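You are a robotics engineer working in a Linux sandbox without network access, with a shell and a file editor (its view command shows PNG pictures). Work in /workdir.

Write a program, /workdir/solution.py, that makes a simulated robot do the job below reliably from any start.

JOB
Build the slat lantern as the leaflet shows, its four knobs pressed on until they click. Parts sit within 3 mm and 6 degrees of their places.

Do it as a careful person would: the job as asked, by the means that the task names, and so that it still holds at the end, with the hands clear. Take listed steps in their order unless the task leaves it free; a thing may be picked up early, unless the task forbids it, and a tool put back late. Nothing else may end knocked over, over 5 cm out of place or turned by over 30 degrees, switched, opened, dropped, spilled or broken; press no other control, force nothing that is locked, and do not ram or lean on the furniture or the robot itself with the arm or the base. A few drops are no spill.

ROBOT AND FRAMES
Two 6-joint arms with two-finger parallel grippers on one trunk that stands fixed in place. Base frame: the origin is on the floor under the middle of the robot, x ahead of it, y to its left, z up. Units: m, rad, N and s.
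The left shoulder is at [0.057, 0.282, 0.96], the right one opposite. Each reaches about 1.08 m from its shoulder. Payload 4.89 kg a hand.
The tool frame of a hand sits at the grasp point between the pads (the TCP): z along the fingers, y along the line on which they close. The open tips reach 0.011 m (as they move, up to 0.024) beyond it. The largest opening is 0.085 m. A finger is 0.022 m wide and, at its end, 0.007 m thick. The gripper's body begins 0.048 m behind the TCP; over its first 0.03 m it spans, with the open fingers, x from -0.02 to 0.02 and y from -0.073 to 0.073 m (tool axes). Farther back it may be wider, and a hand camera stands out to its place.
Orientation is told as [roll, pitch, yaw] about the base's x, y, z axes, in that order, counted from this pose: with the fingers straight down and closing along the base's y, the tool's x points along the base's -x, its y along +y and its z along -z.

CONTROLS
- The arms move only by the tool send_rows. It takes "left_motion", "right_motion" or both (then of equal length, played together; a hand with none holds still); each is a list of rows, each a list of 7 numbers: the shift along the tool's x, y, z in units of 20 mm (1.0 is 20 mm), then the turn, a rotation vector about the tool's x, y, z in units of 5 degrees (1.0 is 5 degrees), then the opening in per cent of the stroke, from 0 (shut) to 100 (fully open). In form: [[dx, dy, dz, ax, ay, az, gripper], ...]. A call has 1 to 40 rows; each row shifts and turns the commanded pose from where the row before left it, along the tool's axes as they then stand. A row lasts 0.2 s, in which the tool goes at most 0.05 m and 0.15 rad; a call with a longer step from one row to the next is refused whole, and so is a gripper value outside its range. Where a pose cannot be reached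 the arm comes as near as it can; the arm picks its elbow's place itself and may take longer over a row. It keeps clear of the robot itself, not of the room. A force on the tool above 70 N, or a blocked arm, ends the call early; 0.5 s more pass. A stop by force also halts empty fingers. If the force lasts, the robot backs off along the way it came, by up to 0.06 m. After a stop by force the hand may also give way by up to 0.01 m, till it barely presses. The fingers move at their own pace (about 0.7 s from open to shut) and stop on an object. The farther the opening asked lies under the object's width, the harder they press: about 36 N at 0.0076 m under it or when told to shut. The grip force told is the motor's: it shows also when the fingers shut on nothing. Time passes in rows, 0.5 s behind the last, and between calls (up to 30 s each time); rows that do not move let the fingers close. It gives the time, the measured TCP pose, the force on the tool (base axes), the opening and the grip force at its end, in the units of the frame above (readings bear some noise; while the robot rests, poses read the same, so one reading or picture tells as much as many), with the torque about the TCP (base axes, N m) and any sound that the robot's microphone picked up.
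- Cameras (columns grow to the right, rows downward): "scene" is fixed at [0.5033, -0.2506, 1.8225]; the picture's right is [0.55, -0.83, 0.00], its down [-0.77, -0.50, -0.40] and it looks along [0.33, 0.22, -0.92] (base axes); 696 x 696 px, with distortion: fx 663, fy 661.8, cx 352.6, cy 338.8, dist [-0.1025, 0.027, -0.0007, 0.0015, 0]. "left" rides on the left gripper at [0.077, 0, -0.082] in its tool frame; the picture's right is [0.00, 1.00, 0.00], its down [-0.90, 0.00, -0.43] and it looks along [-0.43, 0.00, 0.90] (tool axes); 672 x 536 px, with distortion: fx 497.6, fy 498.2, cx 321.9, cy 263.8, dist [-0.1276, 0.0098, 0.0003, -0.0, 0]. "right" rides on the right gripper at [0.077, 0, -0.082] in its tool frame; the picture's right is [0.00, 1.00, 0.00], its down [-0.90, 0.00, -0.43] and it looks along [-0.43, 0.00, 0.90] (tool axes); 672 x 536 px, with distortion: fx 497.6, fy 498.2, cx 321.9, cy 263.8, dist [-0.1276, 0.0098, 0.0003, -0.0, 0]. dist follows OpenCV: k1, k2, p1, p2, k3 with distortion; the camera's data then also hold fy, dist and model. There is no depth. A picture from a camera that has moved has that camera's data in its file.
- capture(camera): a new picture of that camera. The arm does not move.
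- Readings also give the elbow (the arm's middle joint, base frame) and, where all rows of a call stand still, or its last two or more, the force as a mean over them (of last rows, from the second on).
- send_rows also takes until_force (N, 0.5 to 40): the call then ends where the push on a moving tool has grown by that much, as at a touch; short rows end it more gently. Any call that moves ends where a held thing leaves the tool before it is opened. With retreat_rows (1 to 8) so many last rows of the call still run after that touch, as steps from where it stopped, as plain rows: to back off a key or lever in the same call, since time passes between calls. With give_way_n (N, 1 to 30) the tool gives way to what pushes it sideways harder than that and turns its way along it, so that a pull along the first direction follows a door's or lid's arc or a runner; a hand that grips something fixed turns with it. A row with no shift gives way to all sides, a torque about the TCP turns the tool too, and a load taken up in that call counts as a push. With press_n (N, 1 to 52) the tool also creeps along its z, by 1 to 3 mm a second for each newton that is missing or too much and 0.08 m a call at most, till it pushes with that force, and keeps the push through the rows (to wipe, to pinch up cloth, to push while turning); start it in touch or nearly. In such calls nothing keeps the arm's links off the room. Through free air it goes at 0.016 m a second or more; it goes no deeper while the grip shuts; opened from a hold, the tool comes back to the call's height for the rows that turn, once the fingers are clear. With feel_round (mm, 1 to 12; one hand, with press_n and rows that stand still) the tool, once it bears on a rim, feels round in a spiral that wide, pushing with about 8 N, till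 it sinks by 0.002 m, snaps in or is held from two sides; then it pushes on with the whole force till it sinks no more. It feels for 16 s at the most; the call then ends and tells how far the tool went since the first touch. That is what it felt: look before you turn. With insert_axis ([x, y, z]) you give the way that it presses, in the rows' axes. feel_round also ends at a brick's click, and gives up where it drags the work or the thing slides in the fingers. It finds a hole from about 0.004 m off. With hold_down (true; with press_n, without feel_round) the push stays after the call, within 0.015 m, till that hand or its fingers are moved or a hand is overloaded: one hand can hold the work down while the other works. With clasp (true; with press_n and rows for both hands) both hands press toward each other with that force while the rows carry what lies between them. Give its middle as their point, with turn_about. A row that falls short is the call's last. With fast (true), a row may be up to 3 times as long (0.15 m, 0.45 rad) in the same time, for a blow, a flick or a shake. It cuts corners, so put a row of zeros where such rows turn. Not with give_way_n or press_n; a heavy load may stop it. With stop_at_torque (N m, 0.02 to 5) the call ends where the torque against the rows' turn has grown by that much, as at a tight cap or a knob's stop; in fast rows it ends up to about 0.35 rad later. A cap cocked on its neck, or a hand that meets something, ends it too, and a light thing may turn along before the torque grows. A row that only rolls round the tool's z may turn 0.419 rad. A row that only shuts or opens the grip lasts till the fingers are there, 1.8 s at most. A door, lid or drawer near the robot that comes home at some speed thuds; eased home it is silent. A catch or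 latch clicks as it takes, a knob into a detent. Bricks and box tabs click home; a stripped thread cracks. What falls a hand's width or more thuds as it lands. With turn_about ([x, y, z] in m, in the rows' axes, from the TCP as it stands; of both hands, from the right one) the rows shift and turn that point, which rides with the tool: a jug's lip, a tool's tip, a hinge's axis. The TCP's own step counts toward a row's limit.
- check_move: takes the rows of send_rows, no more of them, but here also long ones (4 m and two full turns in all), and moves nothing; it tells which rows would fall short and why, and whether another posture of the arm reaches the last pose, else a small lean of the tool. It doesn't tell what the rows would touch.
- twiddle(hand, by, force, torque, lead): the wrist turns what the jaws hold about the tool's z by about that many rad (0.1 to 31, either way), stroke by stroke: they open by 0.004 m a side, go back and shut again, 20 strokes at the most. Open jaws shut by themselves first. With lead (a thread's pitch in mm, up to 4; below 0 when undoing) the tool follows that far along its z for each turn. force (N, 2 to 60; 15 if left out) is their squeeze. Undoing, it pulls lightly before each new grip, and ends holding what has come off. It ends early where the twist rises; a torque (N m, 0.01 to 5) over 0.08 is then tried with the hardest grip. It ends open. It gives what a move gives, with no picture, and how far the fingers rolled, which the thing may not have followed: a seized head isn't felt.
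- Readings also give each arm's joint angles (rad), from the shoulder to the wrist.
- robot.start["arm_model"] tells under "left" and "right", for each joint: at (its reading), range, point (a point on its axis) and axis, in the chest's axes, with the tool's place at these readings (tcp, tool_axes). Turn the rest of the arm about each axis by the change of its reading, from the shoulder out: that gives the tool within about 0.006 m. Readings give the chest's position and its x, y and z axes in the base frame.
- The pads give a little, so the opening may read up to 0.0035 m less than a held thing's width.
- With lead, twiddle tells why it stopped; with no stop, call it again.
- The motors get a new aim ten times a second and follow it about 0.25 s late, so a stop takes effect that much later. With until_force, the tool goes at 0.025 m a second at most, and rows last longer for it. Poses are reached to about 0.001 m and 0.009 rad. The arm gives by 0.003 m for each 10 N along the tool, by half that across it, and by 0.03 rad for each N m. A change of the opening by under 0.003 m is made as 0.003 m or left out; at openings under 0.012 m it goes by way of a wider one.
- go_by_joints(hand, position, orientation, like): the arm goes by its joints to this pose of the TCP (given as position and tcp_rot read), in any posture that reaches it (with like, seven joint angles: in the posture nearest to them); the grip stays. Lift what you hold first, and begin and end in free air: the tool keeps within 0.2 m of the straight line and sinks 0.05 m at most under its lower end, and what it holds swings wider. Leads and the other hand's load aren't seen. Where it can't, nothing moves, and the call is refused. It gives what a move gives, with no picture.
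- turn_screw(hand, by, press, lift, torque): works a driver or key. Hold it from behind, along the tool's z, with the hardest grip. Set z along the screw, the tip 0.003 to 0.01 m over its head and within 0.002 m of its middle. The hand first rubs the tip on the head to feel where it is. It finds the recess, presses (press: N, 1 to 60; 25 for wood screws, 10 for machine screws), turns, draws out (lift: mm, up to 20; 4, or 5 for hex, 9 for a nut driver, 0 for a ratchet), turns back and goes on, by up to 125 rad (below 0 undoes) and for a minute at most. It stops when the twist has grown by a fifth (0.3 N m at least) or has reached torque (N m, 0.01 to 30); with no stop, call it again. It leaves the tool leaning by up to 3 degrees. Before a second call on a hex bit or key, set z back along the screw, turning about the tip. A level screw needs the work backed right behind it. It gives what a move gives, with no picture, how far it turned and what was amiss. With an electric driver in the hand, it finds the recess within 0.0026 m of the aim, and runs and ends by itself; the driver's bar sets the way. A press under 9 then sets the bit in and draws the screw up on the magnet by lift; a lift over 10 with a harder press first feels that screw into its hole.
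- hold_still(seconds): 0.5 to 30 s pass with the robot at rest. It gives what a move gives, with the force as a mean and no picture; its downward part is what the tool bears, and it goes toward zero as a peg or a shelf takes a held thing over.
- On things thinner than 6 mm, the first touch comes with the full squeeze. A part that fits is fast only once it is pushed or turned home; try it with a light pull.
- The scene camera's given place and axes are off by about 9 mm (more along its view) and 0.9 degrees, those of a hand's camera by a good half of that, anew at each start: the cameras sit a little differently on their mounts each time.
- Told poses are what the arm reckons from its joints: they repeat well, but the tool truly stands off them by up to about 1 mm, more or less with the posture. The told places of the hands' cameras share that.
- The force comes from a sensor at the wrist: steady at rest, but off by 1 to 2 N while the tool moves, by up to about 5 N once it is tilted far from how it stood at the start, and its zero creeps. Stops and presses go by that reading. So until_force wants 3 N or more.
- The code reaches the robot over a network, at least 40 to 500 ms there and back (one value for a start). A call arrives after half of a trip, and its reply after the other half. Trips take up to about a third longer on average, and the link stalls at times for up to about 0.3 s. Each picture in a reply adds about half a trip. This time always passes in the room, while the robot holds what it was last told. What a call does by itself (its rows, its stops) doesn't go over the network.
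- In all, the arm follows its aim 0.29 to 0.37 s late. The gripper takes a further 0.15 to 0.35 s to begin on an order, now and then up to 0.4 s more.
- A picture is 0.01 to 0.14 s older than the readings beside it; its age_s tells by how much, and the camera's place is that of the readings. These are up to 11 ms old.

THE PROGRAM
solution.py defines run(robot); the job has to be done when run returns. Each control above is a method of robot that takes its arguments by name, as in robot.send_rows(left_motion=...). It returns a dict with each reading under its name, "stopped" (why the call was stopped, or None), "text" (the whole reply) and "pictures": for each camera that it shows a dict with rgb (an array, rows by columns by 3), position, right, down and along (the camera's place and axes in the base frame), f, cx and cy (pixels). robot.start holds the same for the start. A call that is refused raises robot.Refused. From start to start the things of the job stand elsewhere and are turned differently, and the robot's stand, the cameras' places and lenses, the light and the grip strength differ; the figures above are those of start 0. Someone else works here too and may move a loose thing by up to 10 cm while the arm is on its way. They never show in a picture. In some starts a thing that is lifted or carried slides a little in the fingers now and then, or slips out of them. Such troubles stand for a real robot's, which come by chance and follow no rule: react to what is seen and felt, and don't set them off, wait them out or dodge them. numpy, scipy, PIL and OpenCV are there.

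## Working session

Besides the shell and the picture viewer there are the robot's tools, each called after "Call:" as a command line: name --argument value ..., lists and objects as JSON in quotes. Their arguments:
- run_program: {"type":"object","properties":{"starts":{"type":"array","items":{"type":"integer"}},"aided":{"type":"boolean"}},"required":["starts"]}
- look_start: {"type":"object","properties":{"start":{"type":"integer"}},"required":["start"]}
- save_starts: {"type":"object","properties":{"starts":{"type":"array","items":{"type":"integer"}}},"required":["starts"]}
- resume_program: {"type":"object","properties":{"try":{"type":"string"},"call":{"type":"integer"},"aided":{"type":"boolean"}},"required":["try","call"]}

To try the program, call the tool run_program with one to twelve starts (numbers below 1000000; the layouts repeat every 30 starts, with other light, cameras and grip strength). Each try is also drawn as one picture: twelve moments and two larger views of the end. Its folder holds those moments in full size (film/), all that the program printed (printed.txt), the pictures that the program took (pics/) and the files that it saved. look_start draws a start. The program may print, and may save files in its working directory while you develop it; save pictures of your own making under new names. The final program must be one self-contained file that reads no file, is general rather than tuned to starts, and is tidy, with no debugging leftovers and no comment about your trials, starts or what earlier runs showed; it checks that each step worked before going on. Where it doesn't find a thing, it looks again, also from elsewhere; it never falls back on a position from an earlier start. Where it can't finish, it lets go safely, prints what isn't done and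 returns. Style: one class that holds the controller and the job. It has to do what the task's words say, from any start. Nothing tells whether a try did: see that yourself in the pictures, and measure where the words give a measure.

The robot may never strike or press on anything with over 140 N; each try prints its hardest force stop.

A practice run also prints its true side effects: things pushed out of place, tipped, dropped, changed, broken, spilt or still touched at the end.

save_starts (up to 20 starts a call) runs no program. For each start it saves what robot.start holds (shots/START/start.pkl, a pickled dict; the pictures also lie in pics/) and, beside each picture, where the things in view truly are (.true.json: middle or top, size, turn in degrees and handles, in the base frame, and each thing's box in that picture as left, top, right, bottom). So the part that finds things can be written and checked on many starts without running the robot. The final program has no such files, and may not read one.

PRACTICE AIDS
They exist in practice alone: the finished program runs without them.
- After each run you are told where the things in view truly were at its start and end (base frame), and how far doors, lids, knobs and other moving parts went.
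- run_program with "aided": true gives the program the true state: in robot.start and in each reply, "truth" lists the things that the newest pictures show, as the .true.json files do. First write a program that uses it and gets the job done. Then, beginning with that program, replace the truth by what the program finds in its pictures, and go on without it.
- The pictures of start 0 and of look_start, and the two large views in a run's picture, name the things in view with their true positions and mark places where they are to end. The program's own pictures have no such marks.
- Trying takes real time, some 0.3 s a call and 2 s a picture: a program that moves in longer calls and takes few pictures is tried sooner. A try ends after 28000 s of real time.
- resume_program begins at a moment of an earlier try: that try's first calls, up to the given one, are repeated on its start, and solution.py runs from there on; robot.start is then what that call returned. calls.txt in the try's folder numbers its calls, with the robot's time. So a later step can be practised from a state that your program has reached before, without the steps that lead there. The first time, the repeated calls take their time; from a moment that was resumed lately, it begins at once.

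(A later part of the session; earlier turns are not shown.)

View /workdir/tmp/a.png

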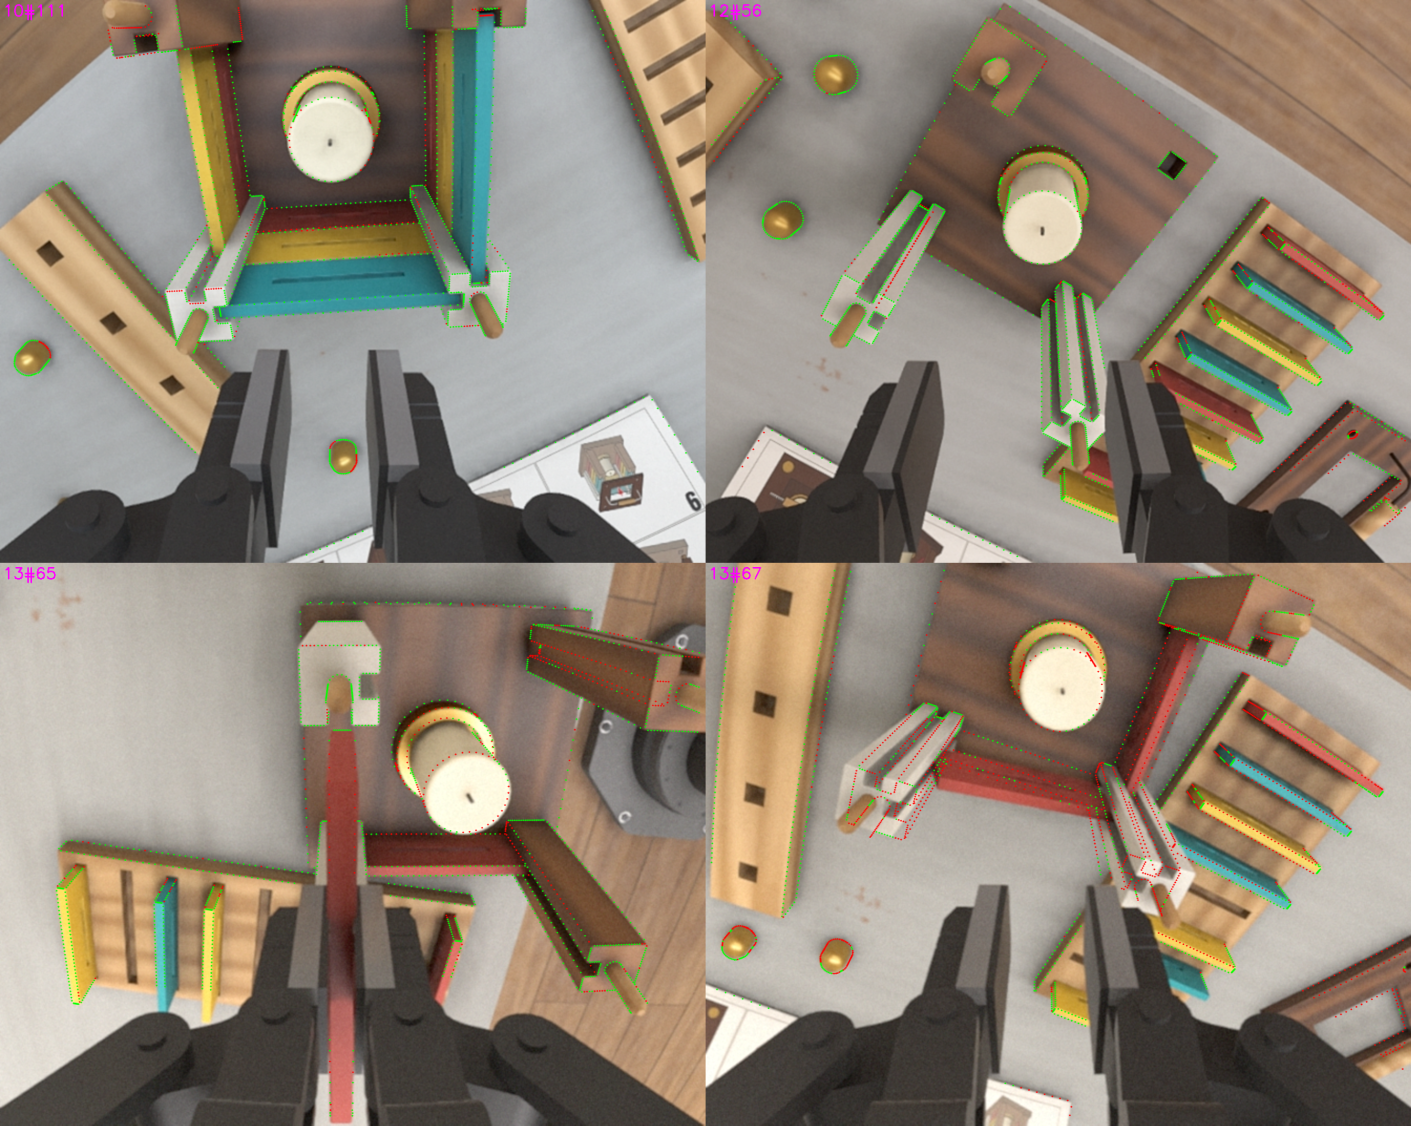

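```bash
cd /workdir/dev && wc -l p*.py hook.py && cat mk.sh && cat p6_job.py
```

```text
  244 p1_geometry.py
  173 p2_parts.py
  200 p3_vision.py
  215 p4_search.py
  184 p5_arm.py
  647 p6_job.py
   78 hook.py
 1741 total
#!/bin/bash
cd /workdir/dev
if [ "$1" = final ]; then cat p[1-9]_*.py > ../solution.py; else cat p[1-9]_*.py hook.py > ../solution.py; fi
python -m py_compile ../solution.py && wc -l ../solution.py


# ---------------------------------------------------------------- the controller and the job

ROW_UNITS = np.repeat([20 * MM, 5 * DEG], 3)
TOUCH = 4.0             # N
SEARCH = [(0, 0)] * 2 + [r * np.array([np.cos(a), np.sin(a)]) for r in (0.8 * MM, 1.7 * MM) for a in np.array([0, 3, 1, 4, 2, 5]) * 60 * DEG]
PAD_PLANE = np.array([1, 0, 1, 0, 1, 0])    # the ways in which a part can sit askew between the pads


def seat(title, pose, depth, on=None, guides=(), fall=0.0):
    """A place for a part: pose() tells it, the part goes in by depth, and the guides border it."""
    return Record(title=title, pose=pose, depth=depth, on=on, guides=guides, fall=fall)


def trail(thing, offset):
    """Copies of a thing along a slide."""
    return [Record(shape=thing.shape, pose=shift(*share * offset) @ thing.pose) for share in np.linspace(0, 1, 6)]


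class LanternBuilder:
    """Finds the parts, makes room, and puts the lantern together. Troubles are raised as RuntimeError."""

    def __init__(self, robot):
        self.robot = robot
        self.left, self.right = self.arms = [
            Record(name=name, side=side, shoulder=np.array([0.06, 0.42 * side, 0.96]), rest=shift(0.54, 0.36 * side, 1.12) @ DOWN,
                   mount=Record(pose=CAMERA_MOUNT), opening=STROKE, load=None, pinch=None, grip=None)
            for name, side in (("left", 1), ("right", -1))]
        self.table = self.base = None
        self.things = []
        self.drawn = []
        self.clicked = False
        self.read(robot.start)

    # ------------------------------------------------------------ what is known

    def named(self, name):
        return [thing for thing in self.things if thing.name == name]

    def without(self, *left_out):
        return [thing for thing in self.things if not any(thing is other for other in left_out)]

    def group_of(self, thing):
        """What a thing stands on, or the thing itself, followed by all that moves with it."""
        root = thing.on or thing
        return [root, *[other for other in self.things if other.on is root]]

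    def obstacles(self, *left_out):
        return solids_of([*self.without(*left_out), *filter(None, [self.table])])

    # ------------------------------------------------------------ moving

    def read(self, reply):
        self.reply = reply
        self.clicked = self.clicked or "snap" in reply.get("heard", "")
        for arm in self.arms:
            arm.tool = shift(*reply[f"{arm.name}_position"]) @ screw(np.r_[0, 0, 0, Rotation.from_euler("xyz", reply[f"{arm.name}_tcp_rot"]).as_rotvec()]) @ DOWN
            arm.width = reply[f"{arm.name}_grip_width"]
            if arm.load:
                arm.load.pose = arm.tool @ inv(arm.grip)

    def send(self, arm, tools, **options):
        """Plays one row for each tool pose. Tells whether a touch ended them."""
        poses = [arm.tool, *tools]
        rows = [[*map(float, twist_of(inv(a) @ b) / ROW_UNITS), float(100 * arm.opening / STROKE)] for a, b in zip(poses, poses[1:])]
        for first in range(0, len(rows), 40):
            self.read(self.robot.send_rows(**{f"{arm.name}_motion": rows[first:first + 40]}, **options))
            stopped = self.reply["stopped"]
            if arm.load and arm.width < 0.5 * arm.pinch.width:
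                part, arm.load = arm.load, None
                raise RuntimeError(f"the {part.name} has left the fingers")
            if stopped and "until_force" in options:
                return True
            if stopped:
                raise RuntimeError(f"the {arm.name} arm {stopped}")
        return False

    def glide(self, arm, goal, step=0.012, force=None):
        """Goes straight to a pose, or till the push grows by force. Tells whether it did grow."""
        count = 1 + int(max(norm(spot(goal) - spot(arm.tool)) / step, angle_between(goal, arm.tool) / 0.05))
        tools = [between(arm.tool, goal, k / count) for k in range(1, count + 1)]
        tools = within_reach(arm, tools + [goal], STRETCH + 0.008)
        return self.send(arm, tools, **({"until_force": force} if force else {}))

    def steer(self, arm, goal, point):
        """Brings the tool to a pose close by, till this point of the tool's frame is just in its place."""
        for _ in range(4):
            miss = apply(goal, point) - apply(arm.tool, point)
            if angle_between(goal, arm.tool) > 0.7 * DEG or norm(miss) > 1.5 * MM:
                self.glide(arm, goal, 0.005)
            elif norm(miss[:2]) > 0.3 * MM:
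                self.glide(arm, shift(*0.6 * miss) @ arm.tool)

    def travel(self, arm, goal):
        """Goes round all that is known to a pose, with the other arm out of the way."""
        other = self.left if arm is self.right else self.right
        if goal is not arm.rest and norm(spot(other.tool) - spot(other.rest)) > 0.02:
            self.travel(other, other.rest)
        widths = {arm.width} if arm.load else {round(arm.width, 2), round(arm.opening, 2)}
        balls = np.vstack([hand_balls(arm, width, arm.load, arm.grip) for width in widths])
        tools = route(arm, arm.tool, goal, balls, self.obstacles(arm.load))
        if tools is None:
            raise RuntimeError(f"the {arm.name} arm has no free way")
        self.send(arm, tools + [goal] * 2)
        if norm(spot(arm.tool) - spot(goal)) > 0.015:
            raise RuntimeError(f"the {arm.name} arm fell short")

    def set_opening(self, arm, opening):
        arm.opening = opening
        self.send(arm, [arm.tool])

    def back_off(self, arm):
        self.glide(arm, arm.tool @ shift(z=-BACK_OFF))

    # ------------------------------------------------------------ looking

    def look(self, arm):
        return make_view(self.robot.capture(camera=arm.name)["pictures"][arm.name], arm.tool, arm.width, arm.mount)

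    def peer(self, arm, point, distance, aside=0.0):
        """Looks at a point from about this far beyond the fingers, with the heading turned aside."""
        yaw = np.arctan2(*(point - arm.shoulder)[1::-1]) + aside
        tools = np.array([shift(*point) @ pointing(yaw, tilt * DEG) @ shift(-0.015, 0, -distance - extra)
                          for extra in (0, 0.05, 0.1) for tilt in TILTS])
        usable = (strain(arm, tools) < 0.8) & (clearance(arm, tools, hand_balls(arm, arm.opening), self.obstacles()) > 0.02)
        self.travel(arm, tools[usable.argmax()] if usable.any() else within_reach(arm, tools[-1:], 0.76)[0])
        return self.look(arm)

    def refit(self, thing, views, others, spread):
        """Moves a thing to where the views show it, if they show it close to where it was thought to be."""
        best, merit = None, 0.5
        for rough in (False, True):
            trial = Record(**vars(thing))
            support = settle(trial, views, others, spread, rough)
            if support > merit and (support > 0.72 or likeness(trial, views, others)[0] > 0.3):
                best, merit = trial.pose, support + 0.05
            if merit > 0.8:
                break
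        if best is not None:
            thing.pose = best
        return best is not None

    def refresh(self, thing, views):
        """Fits a thing together with all that it moves with. Tells whether it was seen."""
        group = self.group_of(thing)
        whole = Record(name=group[0].name, shape=merged(group), pose=group[0].pose)
        seen = self.refit(whole, views, self.without(*group), (6, 6, 0.7, 0.1, 0.1, 3))
        self.shift_group(group, whole.pose)
        return seen

    @staticmethod
    def shift_group(group, pose):
        change = screw(twist_of(pose @ inv(group[0].pose)))
        for thing in group:
            thing.pose = change @ thing.pose

    def refine(self, part, views):
        """Fits one part within the play of its seat."""
        return self.refit(part, views, self.without(part), (1, 1, 0.3, 0.3, 0.3, 2))

    def check_load(self, arm, view, spans):
        """Finds how the part sits in the fingers: as before, to within these spans of pixels, or else slipped."""
        part, others, view = arm.load, self.without(arm.load), focused(view, arm.load)
        pads = arm.tool @ shift(z=0.01)
        centred = arm.tool @ inv(arm.pinch.pose @ screw(twist_of(inv(arm.pinch.pose) @ arm.grip) * PAD_PLANE))
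        turning = 0.1 if part.name == "knob" else 1
        slips = [(0, 0, 1), *[(drop, pitch, 6) for pitch in (0, 11, -11, 22, -22) for drop in (0, 10, 20, 30)]]
        best, merit = None, 0.45
        for drop, pitch, size in slips:
            trial = new_thing(part.name, raised(pads @ turn(Y, pitch * turning * DEG) @ inv(pads) @ centred, -drop * MM))
            spread = np.array([size ** 0.6, 0.5, size, 0.5, size * turning, 0.5])
            for share in (1, 0.3) if size > 1 else ():
                align(job_for(trial, [view], PAD_PLANE * spread * share, pads), others)
            job, = fit([job_for(trial, [view], spread, pads)], others, spans=(3, 2, 1.5) if size > 1 else spans)
            rating = job.support - 0.15 * (size > 1) - 0.002 * (drop + abs(pitch))
            if rating > merit and job.seen > 5:
                best, merit = trial.pose, rating
            if merit > (0.58 if size > 1 else 0.7):
                break
        if best is None:
            raise RuntimeError(f"the {part.name} can't be made out in the fingers")
        part.pose, arm.grip = best, inv(best) @ arm.tool

    def overview(self, x=0.66, height=1.15):
        """Pictures of the whole table."""
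        views = []
        for arm, ys in ((self.left, (0.45, 0.15)), (self.right, (-0.12, -0.38))):
            arm.opening = STROKE
            for y in ys:
                self.travel(arm, shift(x, y, height) @ DOWN)
                views.append(self.look(arm))
        return views

    def survey(self):
        """Finds the cameras on their mounts, the table, and all that stands on it."""
        views = self.overview()
        for arm in self.arms:
            if calibrate([view for view in views if view.mount is arm.mount]) < 0.7:
                raise RuntimeError(f"the {arm.name} camera doesn't show its fingers")
        wanted = ["leaflet", "slat rack", "base", "frame", "post rack", "dish", "candle"] + ["knob"] * 4
        for standpoint in (None, (0.74, 1.08), (0.6, 1.22)):
            views = self.overview(*standpoint) if standpoint else views
            self.table = self.table or find_table(views)
            for name in list(wanted) if self.table else ():
                thing = find(name, views, self.things, top_of(self.table), rests=KINDS[name].rests[:1])
                stock = stock_of(thing, views, self.things) if thing else []
                if thing and len(stock) == len(blanks_in(name, UPRIGHT)):
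                    self.things += [thing, *stock]
                    wanted.remove(name)
            if not wanted:
                break
        else:
            raise RuntimeError("not found: " + ", ".join(wanted))
        self.base, = self.named("base")
        self.read_grooves()

    def read_grooves(self):
        """Looks closely at the posts in their rack, to see which way their grooves face."""
        rack, *posts = self.group_of(self.named("post rack")[0])
        self.right.opening = 0.04
        for pair in (posts[:2], posts[2:]):
            view = self.peer(self.right, np.mean([spot(post.pose) for post in pair], 0) + POST_TOP * Z, 0.09)
            if not self.refresh(rack, [view]):
                self.seek(self.right, rack)
                return self.read_grooves()
            for post in pair:
                settle_turned(post, [view], self.without(post), (1, 1, 0.3, 0.3, 0.3, 3))

    def seek(self, arm, thing):
        """Finds a thing again that isn't where it was thought to be, first close by, then anywhere."""
        group = self.group_of(thing)
        root, known = group[0], self.without(*group)
        place = spot(root.pose)
        rests = [(moved_to(root.pose, (0, 0, 0)), -35, 35)] if len(group) > 1 else None
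        print(f"looking for the {root.name}")
        for attempt in range(3):
            arm.opening = STROKE
            if attempt < 2:
                views = [self.peer(arm, np.r_[place[:2], TABLE_TOP], 0.3, aside * DEG) for aside in ((0,), (-40, 40))[attempt]]
                region = np.maximum(place[:2] - 0.2, top_of(self.table)[0]), place[:2] + 0.2
            else:
                views, region = self.overview(), top_of(self.table)
            found = find(root.name, views, known, region, form=merged(group), rests=rests)
            if found:
                return self.shift_group(group, found.pose)
        raise RuntimeError(f"the {root.name} is not to be found")

    # ------------------------------------------------------------ planning

    def surroundings(self, part, support):
        """The solids that a hand may come close to at a part, and all the others."""
        return solids_of(list(filter(None, [self.table, support]))), solids_of(self.without(part, support))

    def plan(self, part, seats):
        """The easiest way to bring a part to one of these seats, or None."""
        if not seats:
            return None
        starts = same_poses(part, part.pose)
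        ends = np.concatenate([raised(same_poses(part, s.pose()), s.fall) for s in seats])
        here, there = self.surroundings(part, part.on), self.surroundings(part, seats[0].on)
        best, limit = None, np.inf
        for grip, arm in itertools.product(GRIPS[family(part)], self.arms):
            start = easiest(arm, part, grip, starts, self.depth_of(part) + HOVER, *here, limit - grip.cost)
            end = start and easiest(arm, part, grip, ends, self.entry(part, seats[0]) - seats[0].fall, *there, limit - grip.cost - start[0])
            if end:
                limit = grip.cost + start[0] + end[0]
                which, way = divmod(end[1], len(starts))
                best = Record(cost=limit, arm=arm, grip=grip, seat=seats[which], way=same_poses(part, UPRIGHT)[way],
                              start=inv(part.pose) @ starts[start[1]])
        return best

    @staticmethod
    def depth_of(part):
        """How deep a part sits in what it stands on."""
        return {"post": TENON, "slat": 10 * MM}.get(family(part), 0) if part.on else 0

    @staticmethod
    def entry(part, place):
        """How high over its seat a part begins to go straight down; a slat begins above the pins."""
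        return place.depth + (PIN + 6 * MM if family(part) == "slat" else HOVER)

    def spare_places(self, part, keep_off=()):
        """Seats on the table, free and easy to reach, where a part can wait."""
        lo, hi = top_of(self.table)
< truncated lines 299-387 >
...place, self.look(arm))
                self.steer(arm, tool_at(mouth, offset), spot(inv(arm.grip)))
                if self.lower(arm, place):
                    break
            self.glide(arm, raised(arm.tool, tool_at(entry)[2, 3] - arm.tool[2, 3]), 0.004)
        else:
            raise RuntimeError(f"the {part.name} won't go into {place.title}")
        self.let_go(arm, place.pose() @ way.way, place.on)

    def lower(self, arm, place):
        """Lowers the held part from just over its seat's mouth, as far as the hand has room. Tells whether it went in."""
        def height():
            return arm.load.pose[2, 3] - place.pose()[2, 3]

        def meets(level, step):
            return height() - level > MM and self.glide(arm, raised(arm.tool, level - height()), step, TOUCH)

        end = -3 * MM
        if place.fall:
            ends = np.arange(place.fall, end, -2 * MM)
            free = clearance(arm, [raised(arm.tool, e - height()) for e in ends], hand_balls(arm, arm.pinch.opening), self.obstacles(arm.load)) > 3.5 * MM
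            end = ends[max(0, free.cumprod().sum() - 1)]
        if not meets(max(place.depth - 5 * MM, end), 0.002):
            if meets(max(end, 4 * MM), 0.005):
                meets(max(end, 4 * MM), 0.004)
            meets(end, 0.002)
        return height() < max(end, 0) + np.clip(0.35 * place.depth, 2.2 * MM, 8 * MM)

    def carry(self, part, seats):
        """One go at bringing a part to one of these seats. Tells whether it got there."""
        way = self.plan(part, seats)
        if way is None:
            self.bring_nearer(part)
        elif self.take(way, part):
            self.put(way)
            return self.sits(way.arm, part, way.seat)
        return False

    def sits(self, arm, part, place):
        """Looks whether a part that was just put down is in its seat."""
        if not place.on:
            return self.refresh(part, [self.look(arm)])
        top = max(apply(thing.pose, thing.shape.balls[:, :3])[:, 2].max() for thing in self.group_of(part))
        share = 0.8 if part.name == "knob" else 0.3
        views = [self.peer(arm, np.r_[(1 - share) * spot(place.on.pose)[:2] + share * spot(part.pose)[:2], top - 0.02], 0.1)]
        self.refresh(part, views)
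        expected = part.pose
        seen = self.refit(part, views, self.without(part), (1.5, 1.5, 2, 1, 1, 2))
        if not seen or norm(spot(part.pose) - spot(expected)) > 2.5 * MM:
            raise RuntimeError(f"the {part.name} is not seen in {place.title}")
        for thing in self.group_of(part):
            if family(thing) == "post":
                self.refine(thing, views)
        return True

    def bring(self, part, seats):
        """Brings a part to one of the seats that seats() gives, in several goes if need be."""
        for _ in range(6):
            if self.carry(part, seats()):
                return
        raise RuntimeError(f"the {part.name} could not be placed")

    # ------------------------------------------------------------ making room

    def set_aside(self, part, keep_off=()):
        if not self.plan(part, self.spare_places(part, keep_off)):
            raise RuntimeError(f"the {part.name} is out of reach")
        self.bring(part, lambda: self.spare_places(part, keep_off))

    def bring_nearer(self, part):
        """Makes a part easier to get at: draws its rack nearer, or puts it down at a better place."""
        if not part.on:
            return self.set_aside(part)
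        rack = part.on
        offset = self.rack_offset(rack)
        if norm(offset) < 0.005:
            raise RuntimeError(f"the {part.name} is out of reach")
        self.slide(rack, offset)
        self.drawn = [(rack, offset)] + self.drawn

    def rack_offset(self, rack):
        """The slide that brings all in a rack within reach of the arm on its side."""
        arm = self.left if rack.name == "slat rack" else self.right
        tools = np.array([raised(thing.pose @ GRIPS[family(thing)][0].pose, 0.03) for thing in self.group_of(rack)[1:]])
        return self.best_offset(rack, lambda offset: posture(arm, shift(*offset) @ tools).stretch.max() - 0.01)

    def best_offset(self, root, stretch, keep_off=()):
        """The shortest free slide of a base or rack that keeps stretch(offset) easy."""
        group = self.group_of(root)
        solids = solids_of([thing for thing in self.without(*group) if thing.name not in ROUND] + list(keep_off))
        balls = carried_balls(root.pose, root.shape)
        rim = apply(inv(self.table.pose), balls[:, :3])[:, 0] - balls[:, 3]
        offsets = np.array(list(itertools.product(np.arange(-0.25, 0.001, 0.01), np.arange(-0.12, 0.121, 0.01), [0])))
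        offsets = offsets[offsets[:, 0] + rim.min() > min(rim.min(), 0.005) - 1e-4]
        costs = np.array([norm(offset) + 10 * max(0, stretch(offset) - 0.775) for offset in offsets])
        least = min(gap(solids, balls[:, :3], balls[:, 3]) - MM, 8 * MM)
        best, limit = np.zeros(3), np.inf
        for cost, offset in sorted(zip(costs, offsets), key=lambda entry: entry[0]):
            if cost >= limit:
                break
            gaps = [gap(solids, balls[:, :3] + share * offset, balls[:, 3]) for share in (1, 0.75, 0.5, 0.25)]
            cost += 2 * (ROOMY - gaps[0])
            if min(gaps) > least and cost < limit:
                best, limit = offset, cost
        return best

    def slide(self, root, offset, keep_off=()):
        """Slides the base with the fingertips in its recess, or a rack by a part that stands in it."""
        goal = spot(root.pose) + offset
        if norm(offset) < 0.012:
            return
        swept = trail(root, offset)
        for thing in self.without():
            if thing.name in ROUND and not thing.on and gap(solids_of(swept), apply(thing.pose, thing.shape.balls[:, :3]), thing.shape.balls[:, 3]) < 12 * MM:
                self.set_aside(thing, [*swept, *keep_off])
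        for _ in range(4):
            offset = (goal - spot(root.pose)) * (1, 1, 0)
            if norm(offset) < 0.012:
                return
            handle, way = self.handle_for(root, offset)
            arm = way.arm
            if not self.reach_for(arm, handle, way.grip, way.start):
                continue
            offset = (goal - spot(root.pose)) * (1, 1, 0)
            if handle is root:
                self.glide(arm, raised(arm.tool, -4 * MM), 0.001, TOUCH)
                self.glide(arm, raised(arm.tool, 0.5 * MM))
                play = unit(offset) * 16 * MM
            else:
                self.shut_on(arm, handle, way.grip)
                play = unit(offset) * MM
            before = spot(arm.tool)
            self.glide(arm, shift(*offset + play) @ arm.tool, 0.005, force=25)
            self.shift_group(self.group_of(root), shift(*(spot(arm.tool) - before - play) * (1, 1, 0)) @ root.pose)
            self.glide(arm, shift(*-play / 2) @ arm.tool, 0.005)
            self.set_opening(arm, way.grip.opening)
            self.back_off(arm)
            if not self.refresh(root, [self.peer(arm, spot(handle.pose), 0.2)]):
                self.seek(arm, root)

    def handle_for(self, root, offset):
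        """What to hold for a slide, and how."""
        group = self.group_of(root)
        best, limit = None, np.inf
        for handle in group[1:] or group:
            floor = solids_of([self.table])
            solids = solids_of(self.without(handle, root))
            poses = same_poses(handle, handle.pose)
            for grip, arm in itertools.product(GRIPS[family(handle)], self.arms):
                ends = shift(*offset * 1.1) @ poses @ grip.pose
                fits = np.isfinite(strain(arm, ends))
                fits[fits] = clearance(arm, ends[fits], hand_balls(arm, grip.opening), self.obstacles(*group)) > 8 * MM if fits.any() else []
                start = fits.any() and easiest(arm, handle, grip, poses[fits], 0, floor, solids, limit - grip.cost)
                if start:
                    limit = grip.cost + start[0]
                    best = handle, Record(arm=arm, grip=grip, start=inv(handle.pose) @ poses[fits][start[1]])
        if best is None:
            raise RuntimeError(f"the {root.name} is out of reach")
        return best

    def make_room(self):
        """Slides the base to where both arms reach over it, and fetches the knobs that the lantern would hide."""
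        corners = np.array([self.base.pose @ shift(*corner * MM, 0.18) @ DOWN for corner in SOCKETS])
        sides = np.array([self.base.pose @ turn(Z, k * 90 * DEG) @ shift(55 * MM, 0, 0.22) @ DOWN for k in range(4)])
        rack, = self.named("slat rack")
        lane = trail(rack, self.rack_offset(rack))
        offset = self.best_offset(self.base, lambda offset: max(posture(self.right, shift(*offset) @ corners).stretch.max(),
                                                                posture(self.left, shift(*offset) @ sides).stretch.max()), lane)
        lantern = Record(name="lantern", shape=shape([box((-75, 75), (-75, 75), (0, 210))], ball=0.04), pose=shift(*offset) @ self.base.pose, on=None)
        self.slide(self.base, offset, [lantern, *lane])
        lantern.pose = self.base.pose
        for knob in self.named("knob"):
            present, self.things = self.things, [lantern, *[thing for thing in self.things if not thing.on]]
            later = self.plan(knob, self.spare_places(knob))
            self.things = present
            if not (later and later.cost < 2.5) and self.plan(knob, self.spare_places(knob)):
                self.set_aside(knob, [lantern, *lane])

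    # ------------------------------------------------------------ the steps of the leaflet

    def post_seats(self, quarter=0):
        """The sockets: back left, back right, front left, front right. The door is on the base's -x side."""
        def socket(title, x, y, yaw):
            place = turn(Z, quarter * 90 * DEG) @ shift(x * MM, y * MM, BASE_TOP) @ turn(Z, yaw * DEG)
            return seat(f"the {title} socket", lambda: self.base.pose @ place, TENON, self.base)

        return [socket("back left", 55, 55, 180), socket("back right", 55, -55, 90),
                socket("front left", -55, 55, 0), socket("front right", -55, -55, 0)]

    def choose_door(self):
        """Chooses the door's side and each post's socket so that all are easy to reach; gives the posts by socket."""
        pairs = [sorted(self.named(name), key=lambda post: post.pose[0, 3]) for name in ("corner post", "door post")]
        choices = []
        for quarter in range(4):
            seats = self.post_seats(quarter)
            total, order = 0.2 * -np.cos(heading(self.base.pose) + quarter * 90 * DEG), []
            for pair, sockets in zip(pairs, (seats[:2], seats[2:])):
                costs = np.array([[getattr(self.plan(post, [socket]), "cost", 10) for post in pair] for socket in sockets])
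                crossed = np.trace(costs[::-1]) < np.trace(costs)
                total += min(np.trace(costs), np.trace(costs[::-1]))
                order += pair[::-1] if crossed else pair
            choices.append((total, quarter, order))
        _, quarter, posts = min(choices)
        self.base.pose = self.base.pose @ turn(Z, quarter * 90 * DEG)
        return posts

    def slat_seat(self, title, posts, layer):
        def pose():
            mouths = []
            for post, other in (posts, posts[::-1]):
                toward = np.round(unit(apply(inv(post.pose), spot(other.pose))))
                mouths.append(apply(post.pose, toward * 9 * MM + POST_TOP * Z))
            middle, along = np.mean(mouths, 0), mouths[1] - mouths[0]
            return shift(*middle[:2], self.base.pose[2, 3] + BASE_TOP + layer * SLAT_HEIGHT) @ turn(Z, np.arctan2(along[1], along[0]))

        return seat(f"the {title} grooves", pose, POST_TOP - layer * SLAT_HEIGHT, self.base, posts, fall=0.024 if layer == 0 else 0)

    def install(self, part, place):
        if part.on and len(self.group_of(part)) == 2:
            self.put_back(part.on)
        self.bring(part, lambda: [place])
        print(f"{part.name}: in {place.title}")

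    def put_back(self, rack):
        """Slides a rack back by as much as it was drawn, while one part is left in it to hold."""
        offset = sum((offset for drawn, offset in self.drawn if drawn is rack), np.zeros(3))
        self.drawn = [entry for entry in self.drawn if entry[0] is not rack]
        self.slide(rack, -offset)

    def press(self, knob):
        """Presses a knob with the shut fingers till it clicks."""
        grip = pinch(0, 0, 24, 0)
        poses = same_poses(knob, knob.pose)
        ways = [(easiest(arm, knob, grip, poses, HOVER, *self.surroundings(knob, None)), arm) for arm in self.arms]
        (_, index), arm = min((way for way in ways if way[0]), key=lambda way: way[0][0])
        start = inv(knob.pose) @ poses[index]
        arm.opening = 0
        self.travel(arm, raised(knob.pose @ start @ grip.pose, 0.03))
        views = [self.look(arm)]
        self.refresh(knob, views)
        self.refit(knob, views, self.without(knob), (1, 1, 4, 0.5, 0.5, 0))
        self.steer(arm, raised(knob.pose @ start @ grip.pose, 0.014), np.zeros(3))
        self.glide(arm, raised(arm.tool, -0.02), 0.002, TOUCH)
        for force in (12, 22, 32, 42, 52):
            if not self.clicked:
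                self.send(arm, [arm.tool] * 6, press_n=force)
        self.back_off(arm)
        if not self.clicked:
            raise RuntimeError("the knob didn't click")

    def build(self):
        self.survey()
        self.make_room()
        base, dish, candle, frame = (self.named(name)[0] for name in ("base", "dish", "candle", "frame"))
        self.install(dish, seat("the recess", lambda: raised(base.pose, BASE_TOP - RECESS_DEPTH), RECESS_DEPTH, base))
        self.install(candle, seat("the dish", lambda: moved_to(base.pose, spot(dish.pose) + DISH_FLOOR * Z), 16 * MM, base, [dish]))
        posts = self.choose_door()
        for post, socket in sorted(zip(posts, self.post_seats()), key=lambda pair: (pair[0].name, pair[0].pose[0, 3])):
            self.install(post, socket)
        for layer, paint in enumerate(LAYERS):
            slats = sorted(self.named(f"{paint} slat"), key=lambda slat: -slat.pose[0, 3])
            for slat, title, (a, b) in zip(slats, ("left", "back", "right"), ((2, 0), (0, 1), (3, 1))):
                self.install(slat, self.slat_seat(title, (posts[a], posts[b]), layer))
        self.install(frame, seat("its place over the pins", lambda: base.pose @ shift(z=BASE_TOP + POST_TOP) @ turn(Z, 90 * DEG), PIN, base))
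        for knob, hole in zip(self.named("knob"), SOCKETS):
            self.clicked = False
            self.install(knob, seat("its place on a pin", lambda: frame.pose @ shift(*hole * MM, FRAME_TOP), PIN - FRAME_TOP, base, [frame]))
            self.press(knob)
        for arm in self.arms:
            self.travel(arm, arm.rest)


def run(robot):
    LanternBuilder(robot).build()
```

```bash
cd /workdir/dev && sed -n 296,392p p6_job.py; cat hook.py
```

```text
            cost[norm(points - point) < 0.05] = np.inf
        return [seat("a spare place", pose.copy, 0) for pose in poses]

    # ------------------------------------------------------------ taking and placing

    def reach_for(self, arm, thing, grip, start):
        """Brings the open fingers round a thing. Tells whether it was where it was thought to be."""
        arm.opening = grip.opening
        expected = thing.pose
        self.travel(arm, within_reach(arm, [thing.pose @ start @ grip.pose @ shift(z=-BACK_OFF)])[0])
        for stage, distance in enumerate((25 * MM, 0, 0)):
            views = [self.look(arm)]
            if not self.refresh(thing, views) or thing.on and not self.refine(thing, views):
                self.glide(arm, raised(arm.tool, BACK_OFF if stage else 0))
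                self.seek(arm, thing)
                return False
            if norm(spot(thing.pose) - spot(expected)) > (4 * MM if stage else 12 * MM):
                self.glide(arm, arm.tool @ shift(z=-BACK_OFF if stage else 0))
                return False
            expected = thing.pose
            goal = thing.pose @ start @ grip.pose @ shift(z=-distance)
            if stage == 0:
                self.glide(arm, goal @ shift(z=-0.02))
            if self.glide(arm, goal, 0.005, force=TOUCH + 2 if stage < 2 else None):
                self.back_off(arm)
                raise RuntimeError(f"the fingers met something on the way to the {thing.name}")
        return True

    def shut_on(self, arm, part, grip):
        self.set_opening(arm, 0)
        if abs(arm.width - grip.width) > 4 * MM:
            self.set_opening(arm, grip.opening)
            self.back_off(arm)
            raise RuntimeError(f"the fingers missed the {part.name}")

    def take(self, way, part):
        """Lifts a part. Tells whether it sits well in the fingers; if not, it is put down again."""
        arm = way.arm
        if not self.reach_for(arm, part, way.grip, way.start):
            return False
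        self.shut_on(arm, part, way.grip)
        lift, pose, support = self.depth_of(part) + HOVER, part.pose, part.on
        arm.load, arm.pinch, arm.grip, part.on = part, way.grip, inv(pose @ way.start) @ arm.tool, None
        self.glide(arm, raised(arm.tool, lift), 0.006)
        self.check_load(arm, self.look(arm), (5, 3, 2, 1.5))
        if norm(spot(arm.grip) - spot(way.grip.pose)) < 5 * MM and angle_between(arm.grip, way.grip.pose) < 5 * DEG:
            return True
        print(f"the {part.name} has slid in the fingers")
        self.glide(arm, raised(arm.tool, -lift), 0.003, TOUCH)
        self.let_go(arm, pose, support)
        return False

    def let_go(self, arm, pose, support):
        part, arm.load = arm.load, None
        part.pose, part.on = pose, support
        self.set_opening(arm, arm.pinch.opening)
        self.back_off(arm)

    def check_seat(self, place, view):
        if place.on and self.refresh(place.on, [view]):
            for guide in place.guides:
                self.refine(guide, [view])

    def put(self, way):
        """Carries the held part to its seat, feels its way in, and lets go."""
        arm, place, part = way.arm, way.seat, way.arm.load
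        entry, mouth = self.entry(part, place), place.depth + 3 * MM

        def tool_at(height, offset=(0, 0)):
            return shift(*offset, height) @ place.pose() @ way.way @ arm.grip

        self.travel(arm, tool_at(entry))
        for offset in SEARCH:
            view = self.look(arm)
            self.check_load(arm, view, (2, 1.5))
            self.check_seat(place, view)
            self.steer(arm, tool_at(entry, offset), spot(inv(arm.grip)))
            if not self.glide(arm, tool_at(mouth, offset), 0.004, TOUCH):
                self.check_seat(place, self.look(arm))
                self.steer(arm, tool_at(mouth, offset), spot(inv(arm.grip)))
                if self.lower(arm, place):
                    break
            self.glide(arm, raised(arm.tool, tool_at(entry)[2, 3] - arm.tool[2, 3]), 0.004)
        else:
            raise RuntimeError(f"the {part.name} won't go into {place.title}")
        self.let_go(arm, place.pose() @ way.way, place.on)

    def lower(self, arm, place):
        """Lowers the held part from just over its seat's mouth, as far as the hand has room. Tells whether it went in."""
        def height():
            return arm.load.pose[2, 3] - place.pose()[2, 3]

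        def meets(level, step):
            return height() - level > MM and self.glide(arm, raised(arm.tool, level - height()), step, TOUCH)

        end = -3 * MM
        if place.fall:


# ================================================================ DEV HOOK
import pickle, time, traceback, sys
class _Spy:
    def __init__(s, robot):
        s.r = robot; s.start = robot.start; s.Refused = robot.Refused; s.n = 0; s.t = 0; s.f = open("trace.txt", "w"); s.npic = 0; s.b = None; s.states = []; s.moves = []
    def note(s, *a):
        print(*a, file=s.f, flush=True)
    def __getattr__(s, name):
        fn = getattr(s.r, name)
        def call(**kw):
            s.n += 1
            stack = "/".join(f.name for f in traceback.extract_stack()[:-1] if f.name not in ("run", "build", "send", "<module>") and "solution" in f.filename)
            try:
                rep = fn(**kw)
            except Exception as e:
                s.note(s.n, name, stack, "EXC", repr(e)[:300]); raise
            if name == "capture":
                s.npic += 1
                b = s.b; arm = b.left if kw["camera"] == "left" else b.right if kw["camera"] == "right" else b.left
                p = rep["pictures"][kw["camera"]]
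                s.states.append(dict(n=s.n, stack=stack, cam=kw["camera"], tool=arm.tool.copy(), width=arm.width, mount=arm.mount.pose.copy(),
                                     pic={k: v for k, v in p.items() if k != "rgb"}, png=cv2.imencode(".png", p["rgb"])[1].tobytes(), before=s.snap()))
                s.note(s.n, "LOOK#%d" % (len(s.states) - 1), kw["camera"], stack)
            else:
                h = "left" if "left_motion" in kw or kw.get("hand") == "left" else "right"
                rows = kw.get(h + "_motion", [])
                s.t = rep["t"]
                s.moves.append((s.n, stack, h, getattr(s.b, h).tool.copy(), kw, {k: v for k, v in rep.items() if k != "pictures"}))
                extra = {k: v for k, v in kw.items() if "motion" not in k}
                s.note(s.n, "t%.0f" % rep["t"], h[0].upper(), stack, "rows", len(rows), extra or "", "p", np.round(np.array(rep[h + "_position"]) * 1e3, 1).tolist(),
                       "F", np.round(rep[h + "_contact_force"], 1).tolist(), "w %.1f" % (rep[h + "_grip_width"] * 1e3), ("TOUCH" if "as much as was asked" in rep["stopped"] else rep["stopped"]) if rep["stopped"] else "",
                       {k: v for k, v in rep.items() if not k.startswith(("left_", "right_", "chest")) and k not in ("t", "text", "pictures", "stopped", "truth") and "allow" not in k} or "")
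                if "press_n" in kw or rep["stopped"] and "until_force" not in kw: s.note("    TEXT", repr(rep["text"][:400]), repr(rep["text"][-300:]))
            return rep
        return call
    def snap(s):
        b = s.b
        return [(t.name, t.pose.copy(), next((i for i, o in enumerate(b.things) if o is t.on), None)) for t in b.things] + ([("table", b.table.pose, None)] if b.table else [])
def run(robot):
    global fit, print
    spy = _Spy(robot)
    b = spy.b = LanternBuilder(spy)
    fit0 = fit
    import builtins
    def print(*a, **k):
        if k: return builtins.print(*a, **k)
        spy.note("PRINT", *a)
        if ": in " not in str(a[0]): builtins.print("t%.0f" % spy.t, *a)
    def wrap(name, show):
        f = getattr(b, name)
        def g(*a, **k):
            th = next((x for x in a if hasattr(x, "shape") and hasattr(x, "name")), None) or getattr(a[0], "load", None)
            p0 = th.pose.copy(); _LAST.clear()
            try:
                return f(*a, **k)
            finally:
                d = twist_of(inv(shift(*spot(p0))) @ th.pose @ inv(p0) @ shift(*spot(p0)))
                spy.note("    ", name, th.name, "d", np.round(d[:3] * 1e3, 2).tolist(), np.round(d[3:] / DEG, 2).tolist(), "sup", " ".join(_LAST))
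                if spy.states: spy.states[-1]["after"] = spy.snap()
        setattr(b, name, g)
    _LAST = []
    def fit(*a, **k):
        out = fit0(*a, **k); _LAST.append("%.2f/%d" % (out[0].support, out[0].seen)); return out
    wrap("refit", 1); wrap("check_load", 1)
    try:
        b.main() if hasattr(b, "main") else b.build()
    except Exception:
        try:
            for c in ("left", "right"): spy.capture(camera=c)
            robot.capture(camera="scene")
        except Exception as e: spy.note(repr(e))
        spy.note(traceback.format_exc()[-400:]); print("CRASH", [f.name for f in traceback.extract_tb(sys.exc_info()[2])][-6:], repr(sys.exc_info()[1]))
    finally:
        if spy.states: spy.states[-1]["after"] = spy.snap()
        pickle.dump(spy.states, open("states.pkl", "wb")); pickle.dump(spy.moves, open("moves.pkl", "wb"))
        builtins.print("end t%.0f calls %d pics %d cpu %.0f" % (spy.t, spy.n, spy.npic, time.process_time()))
```

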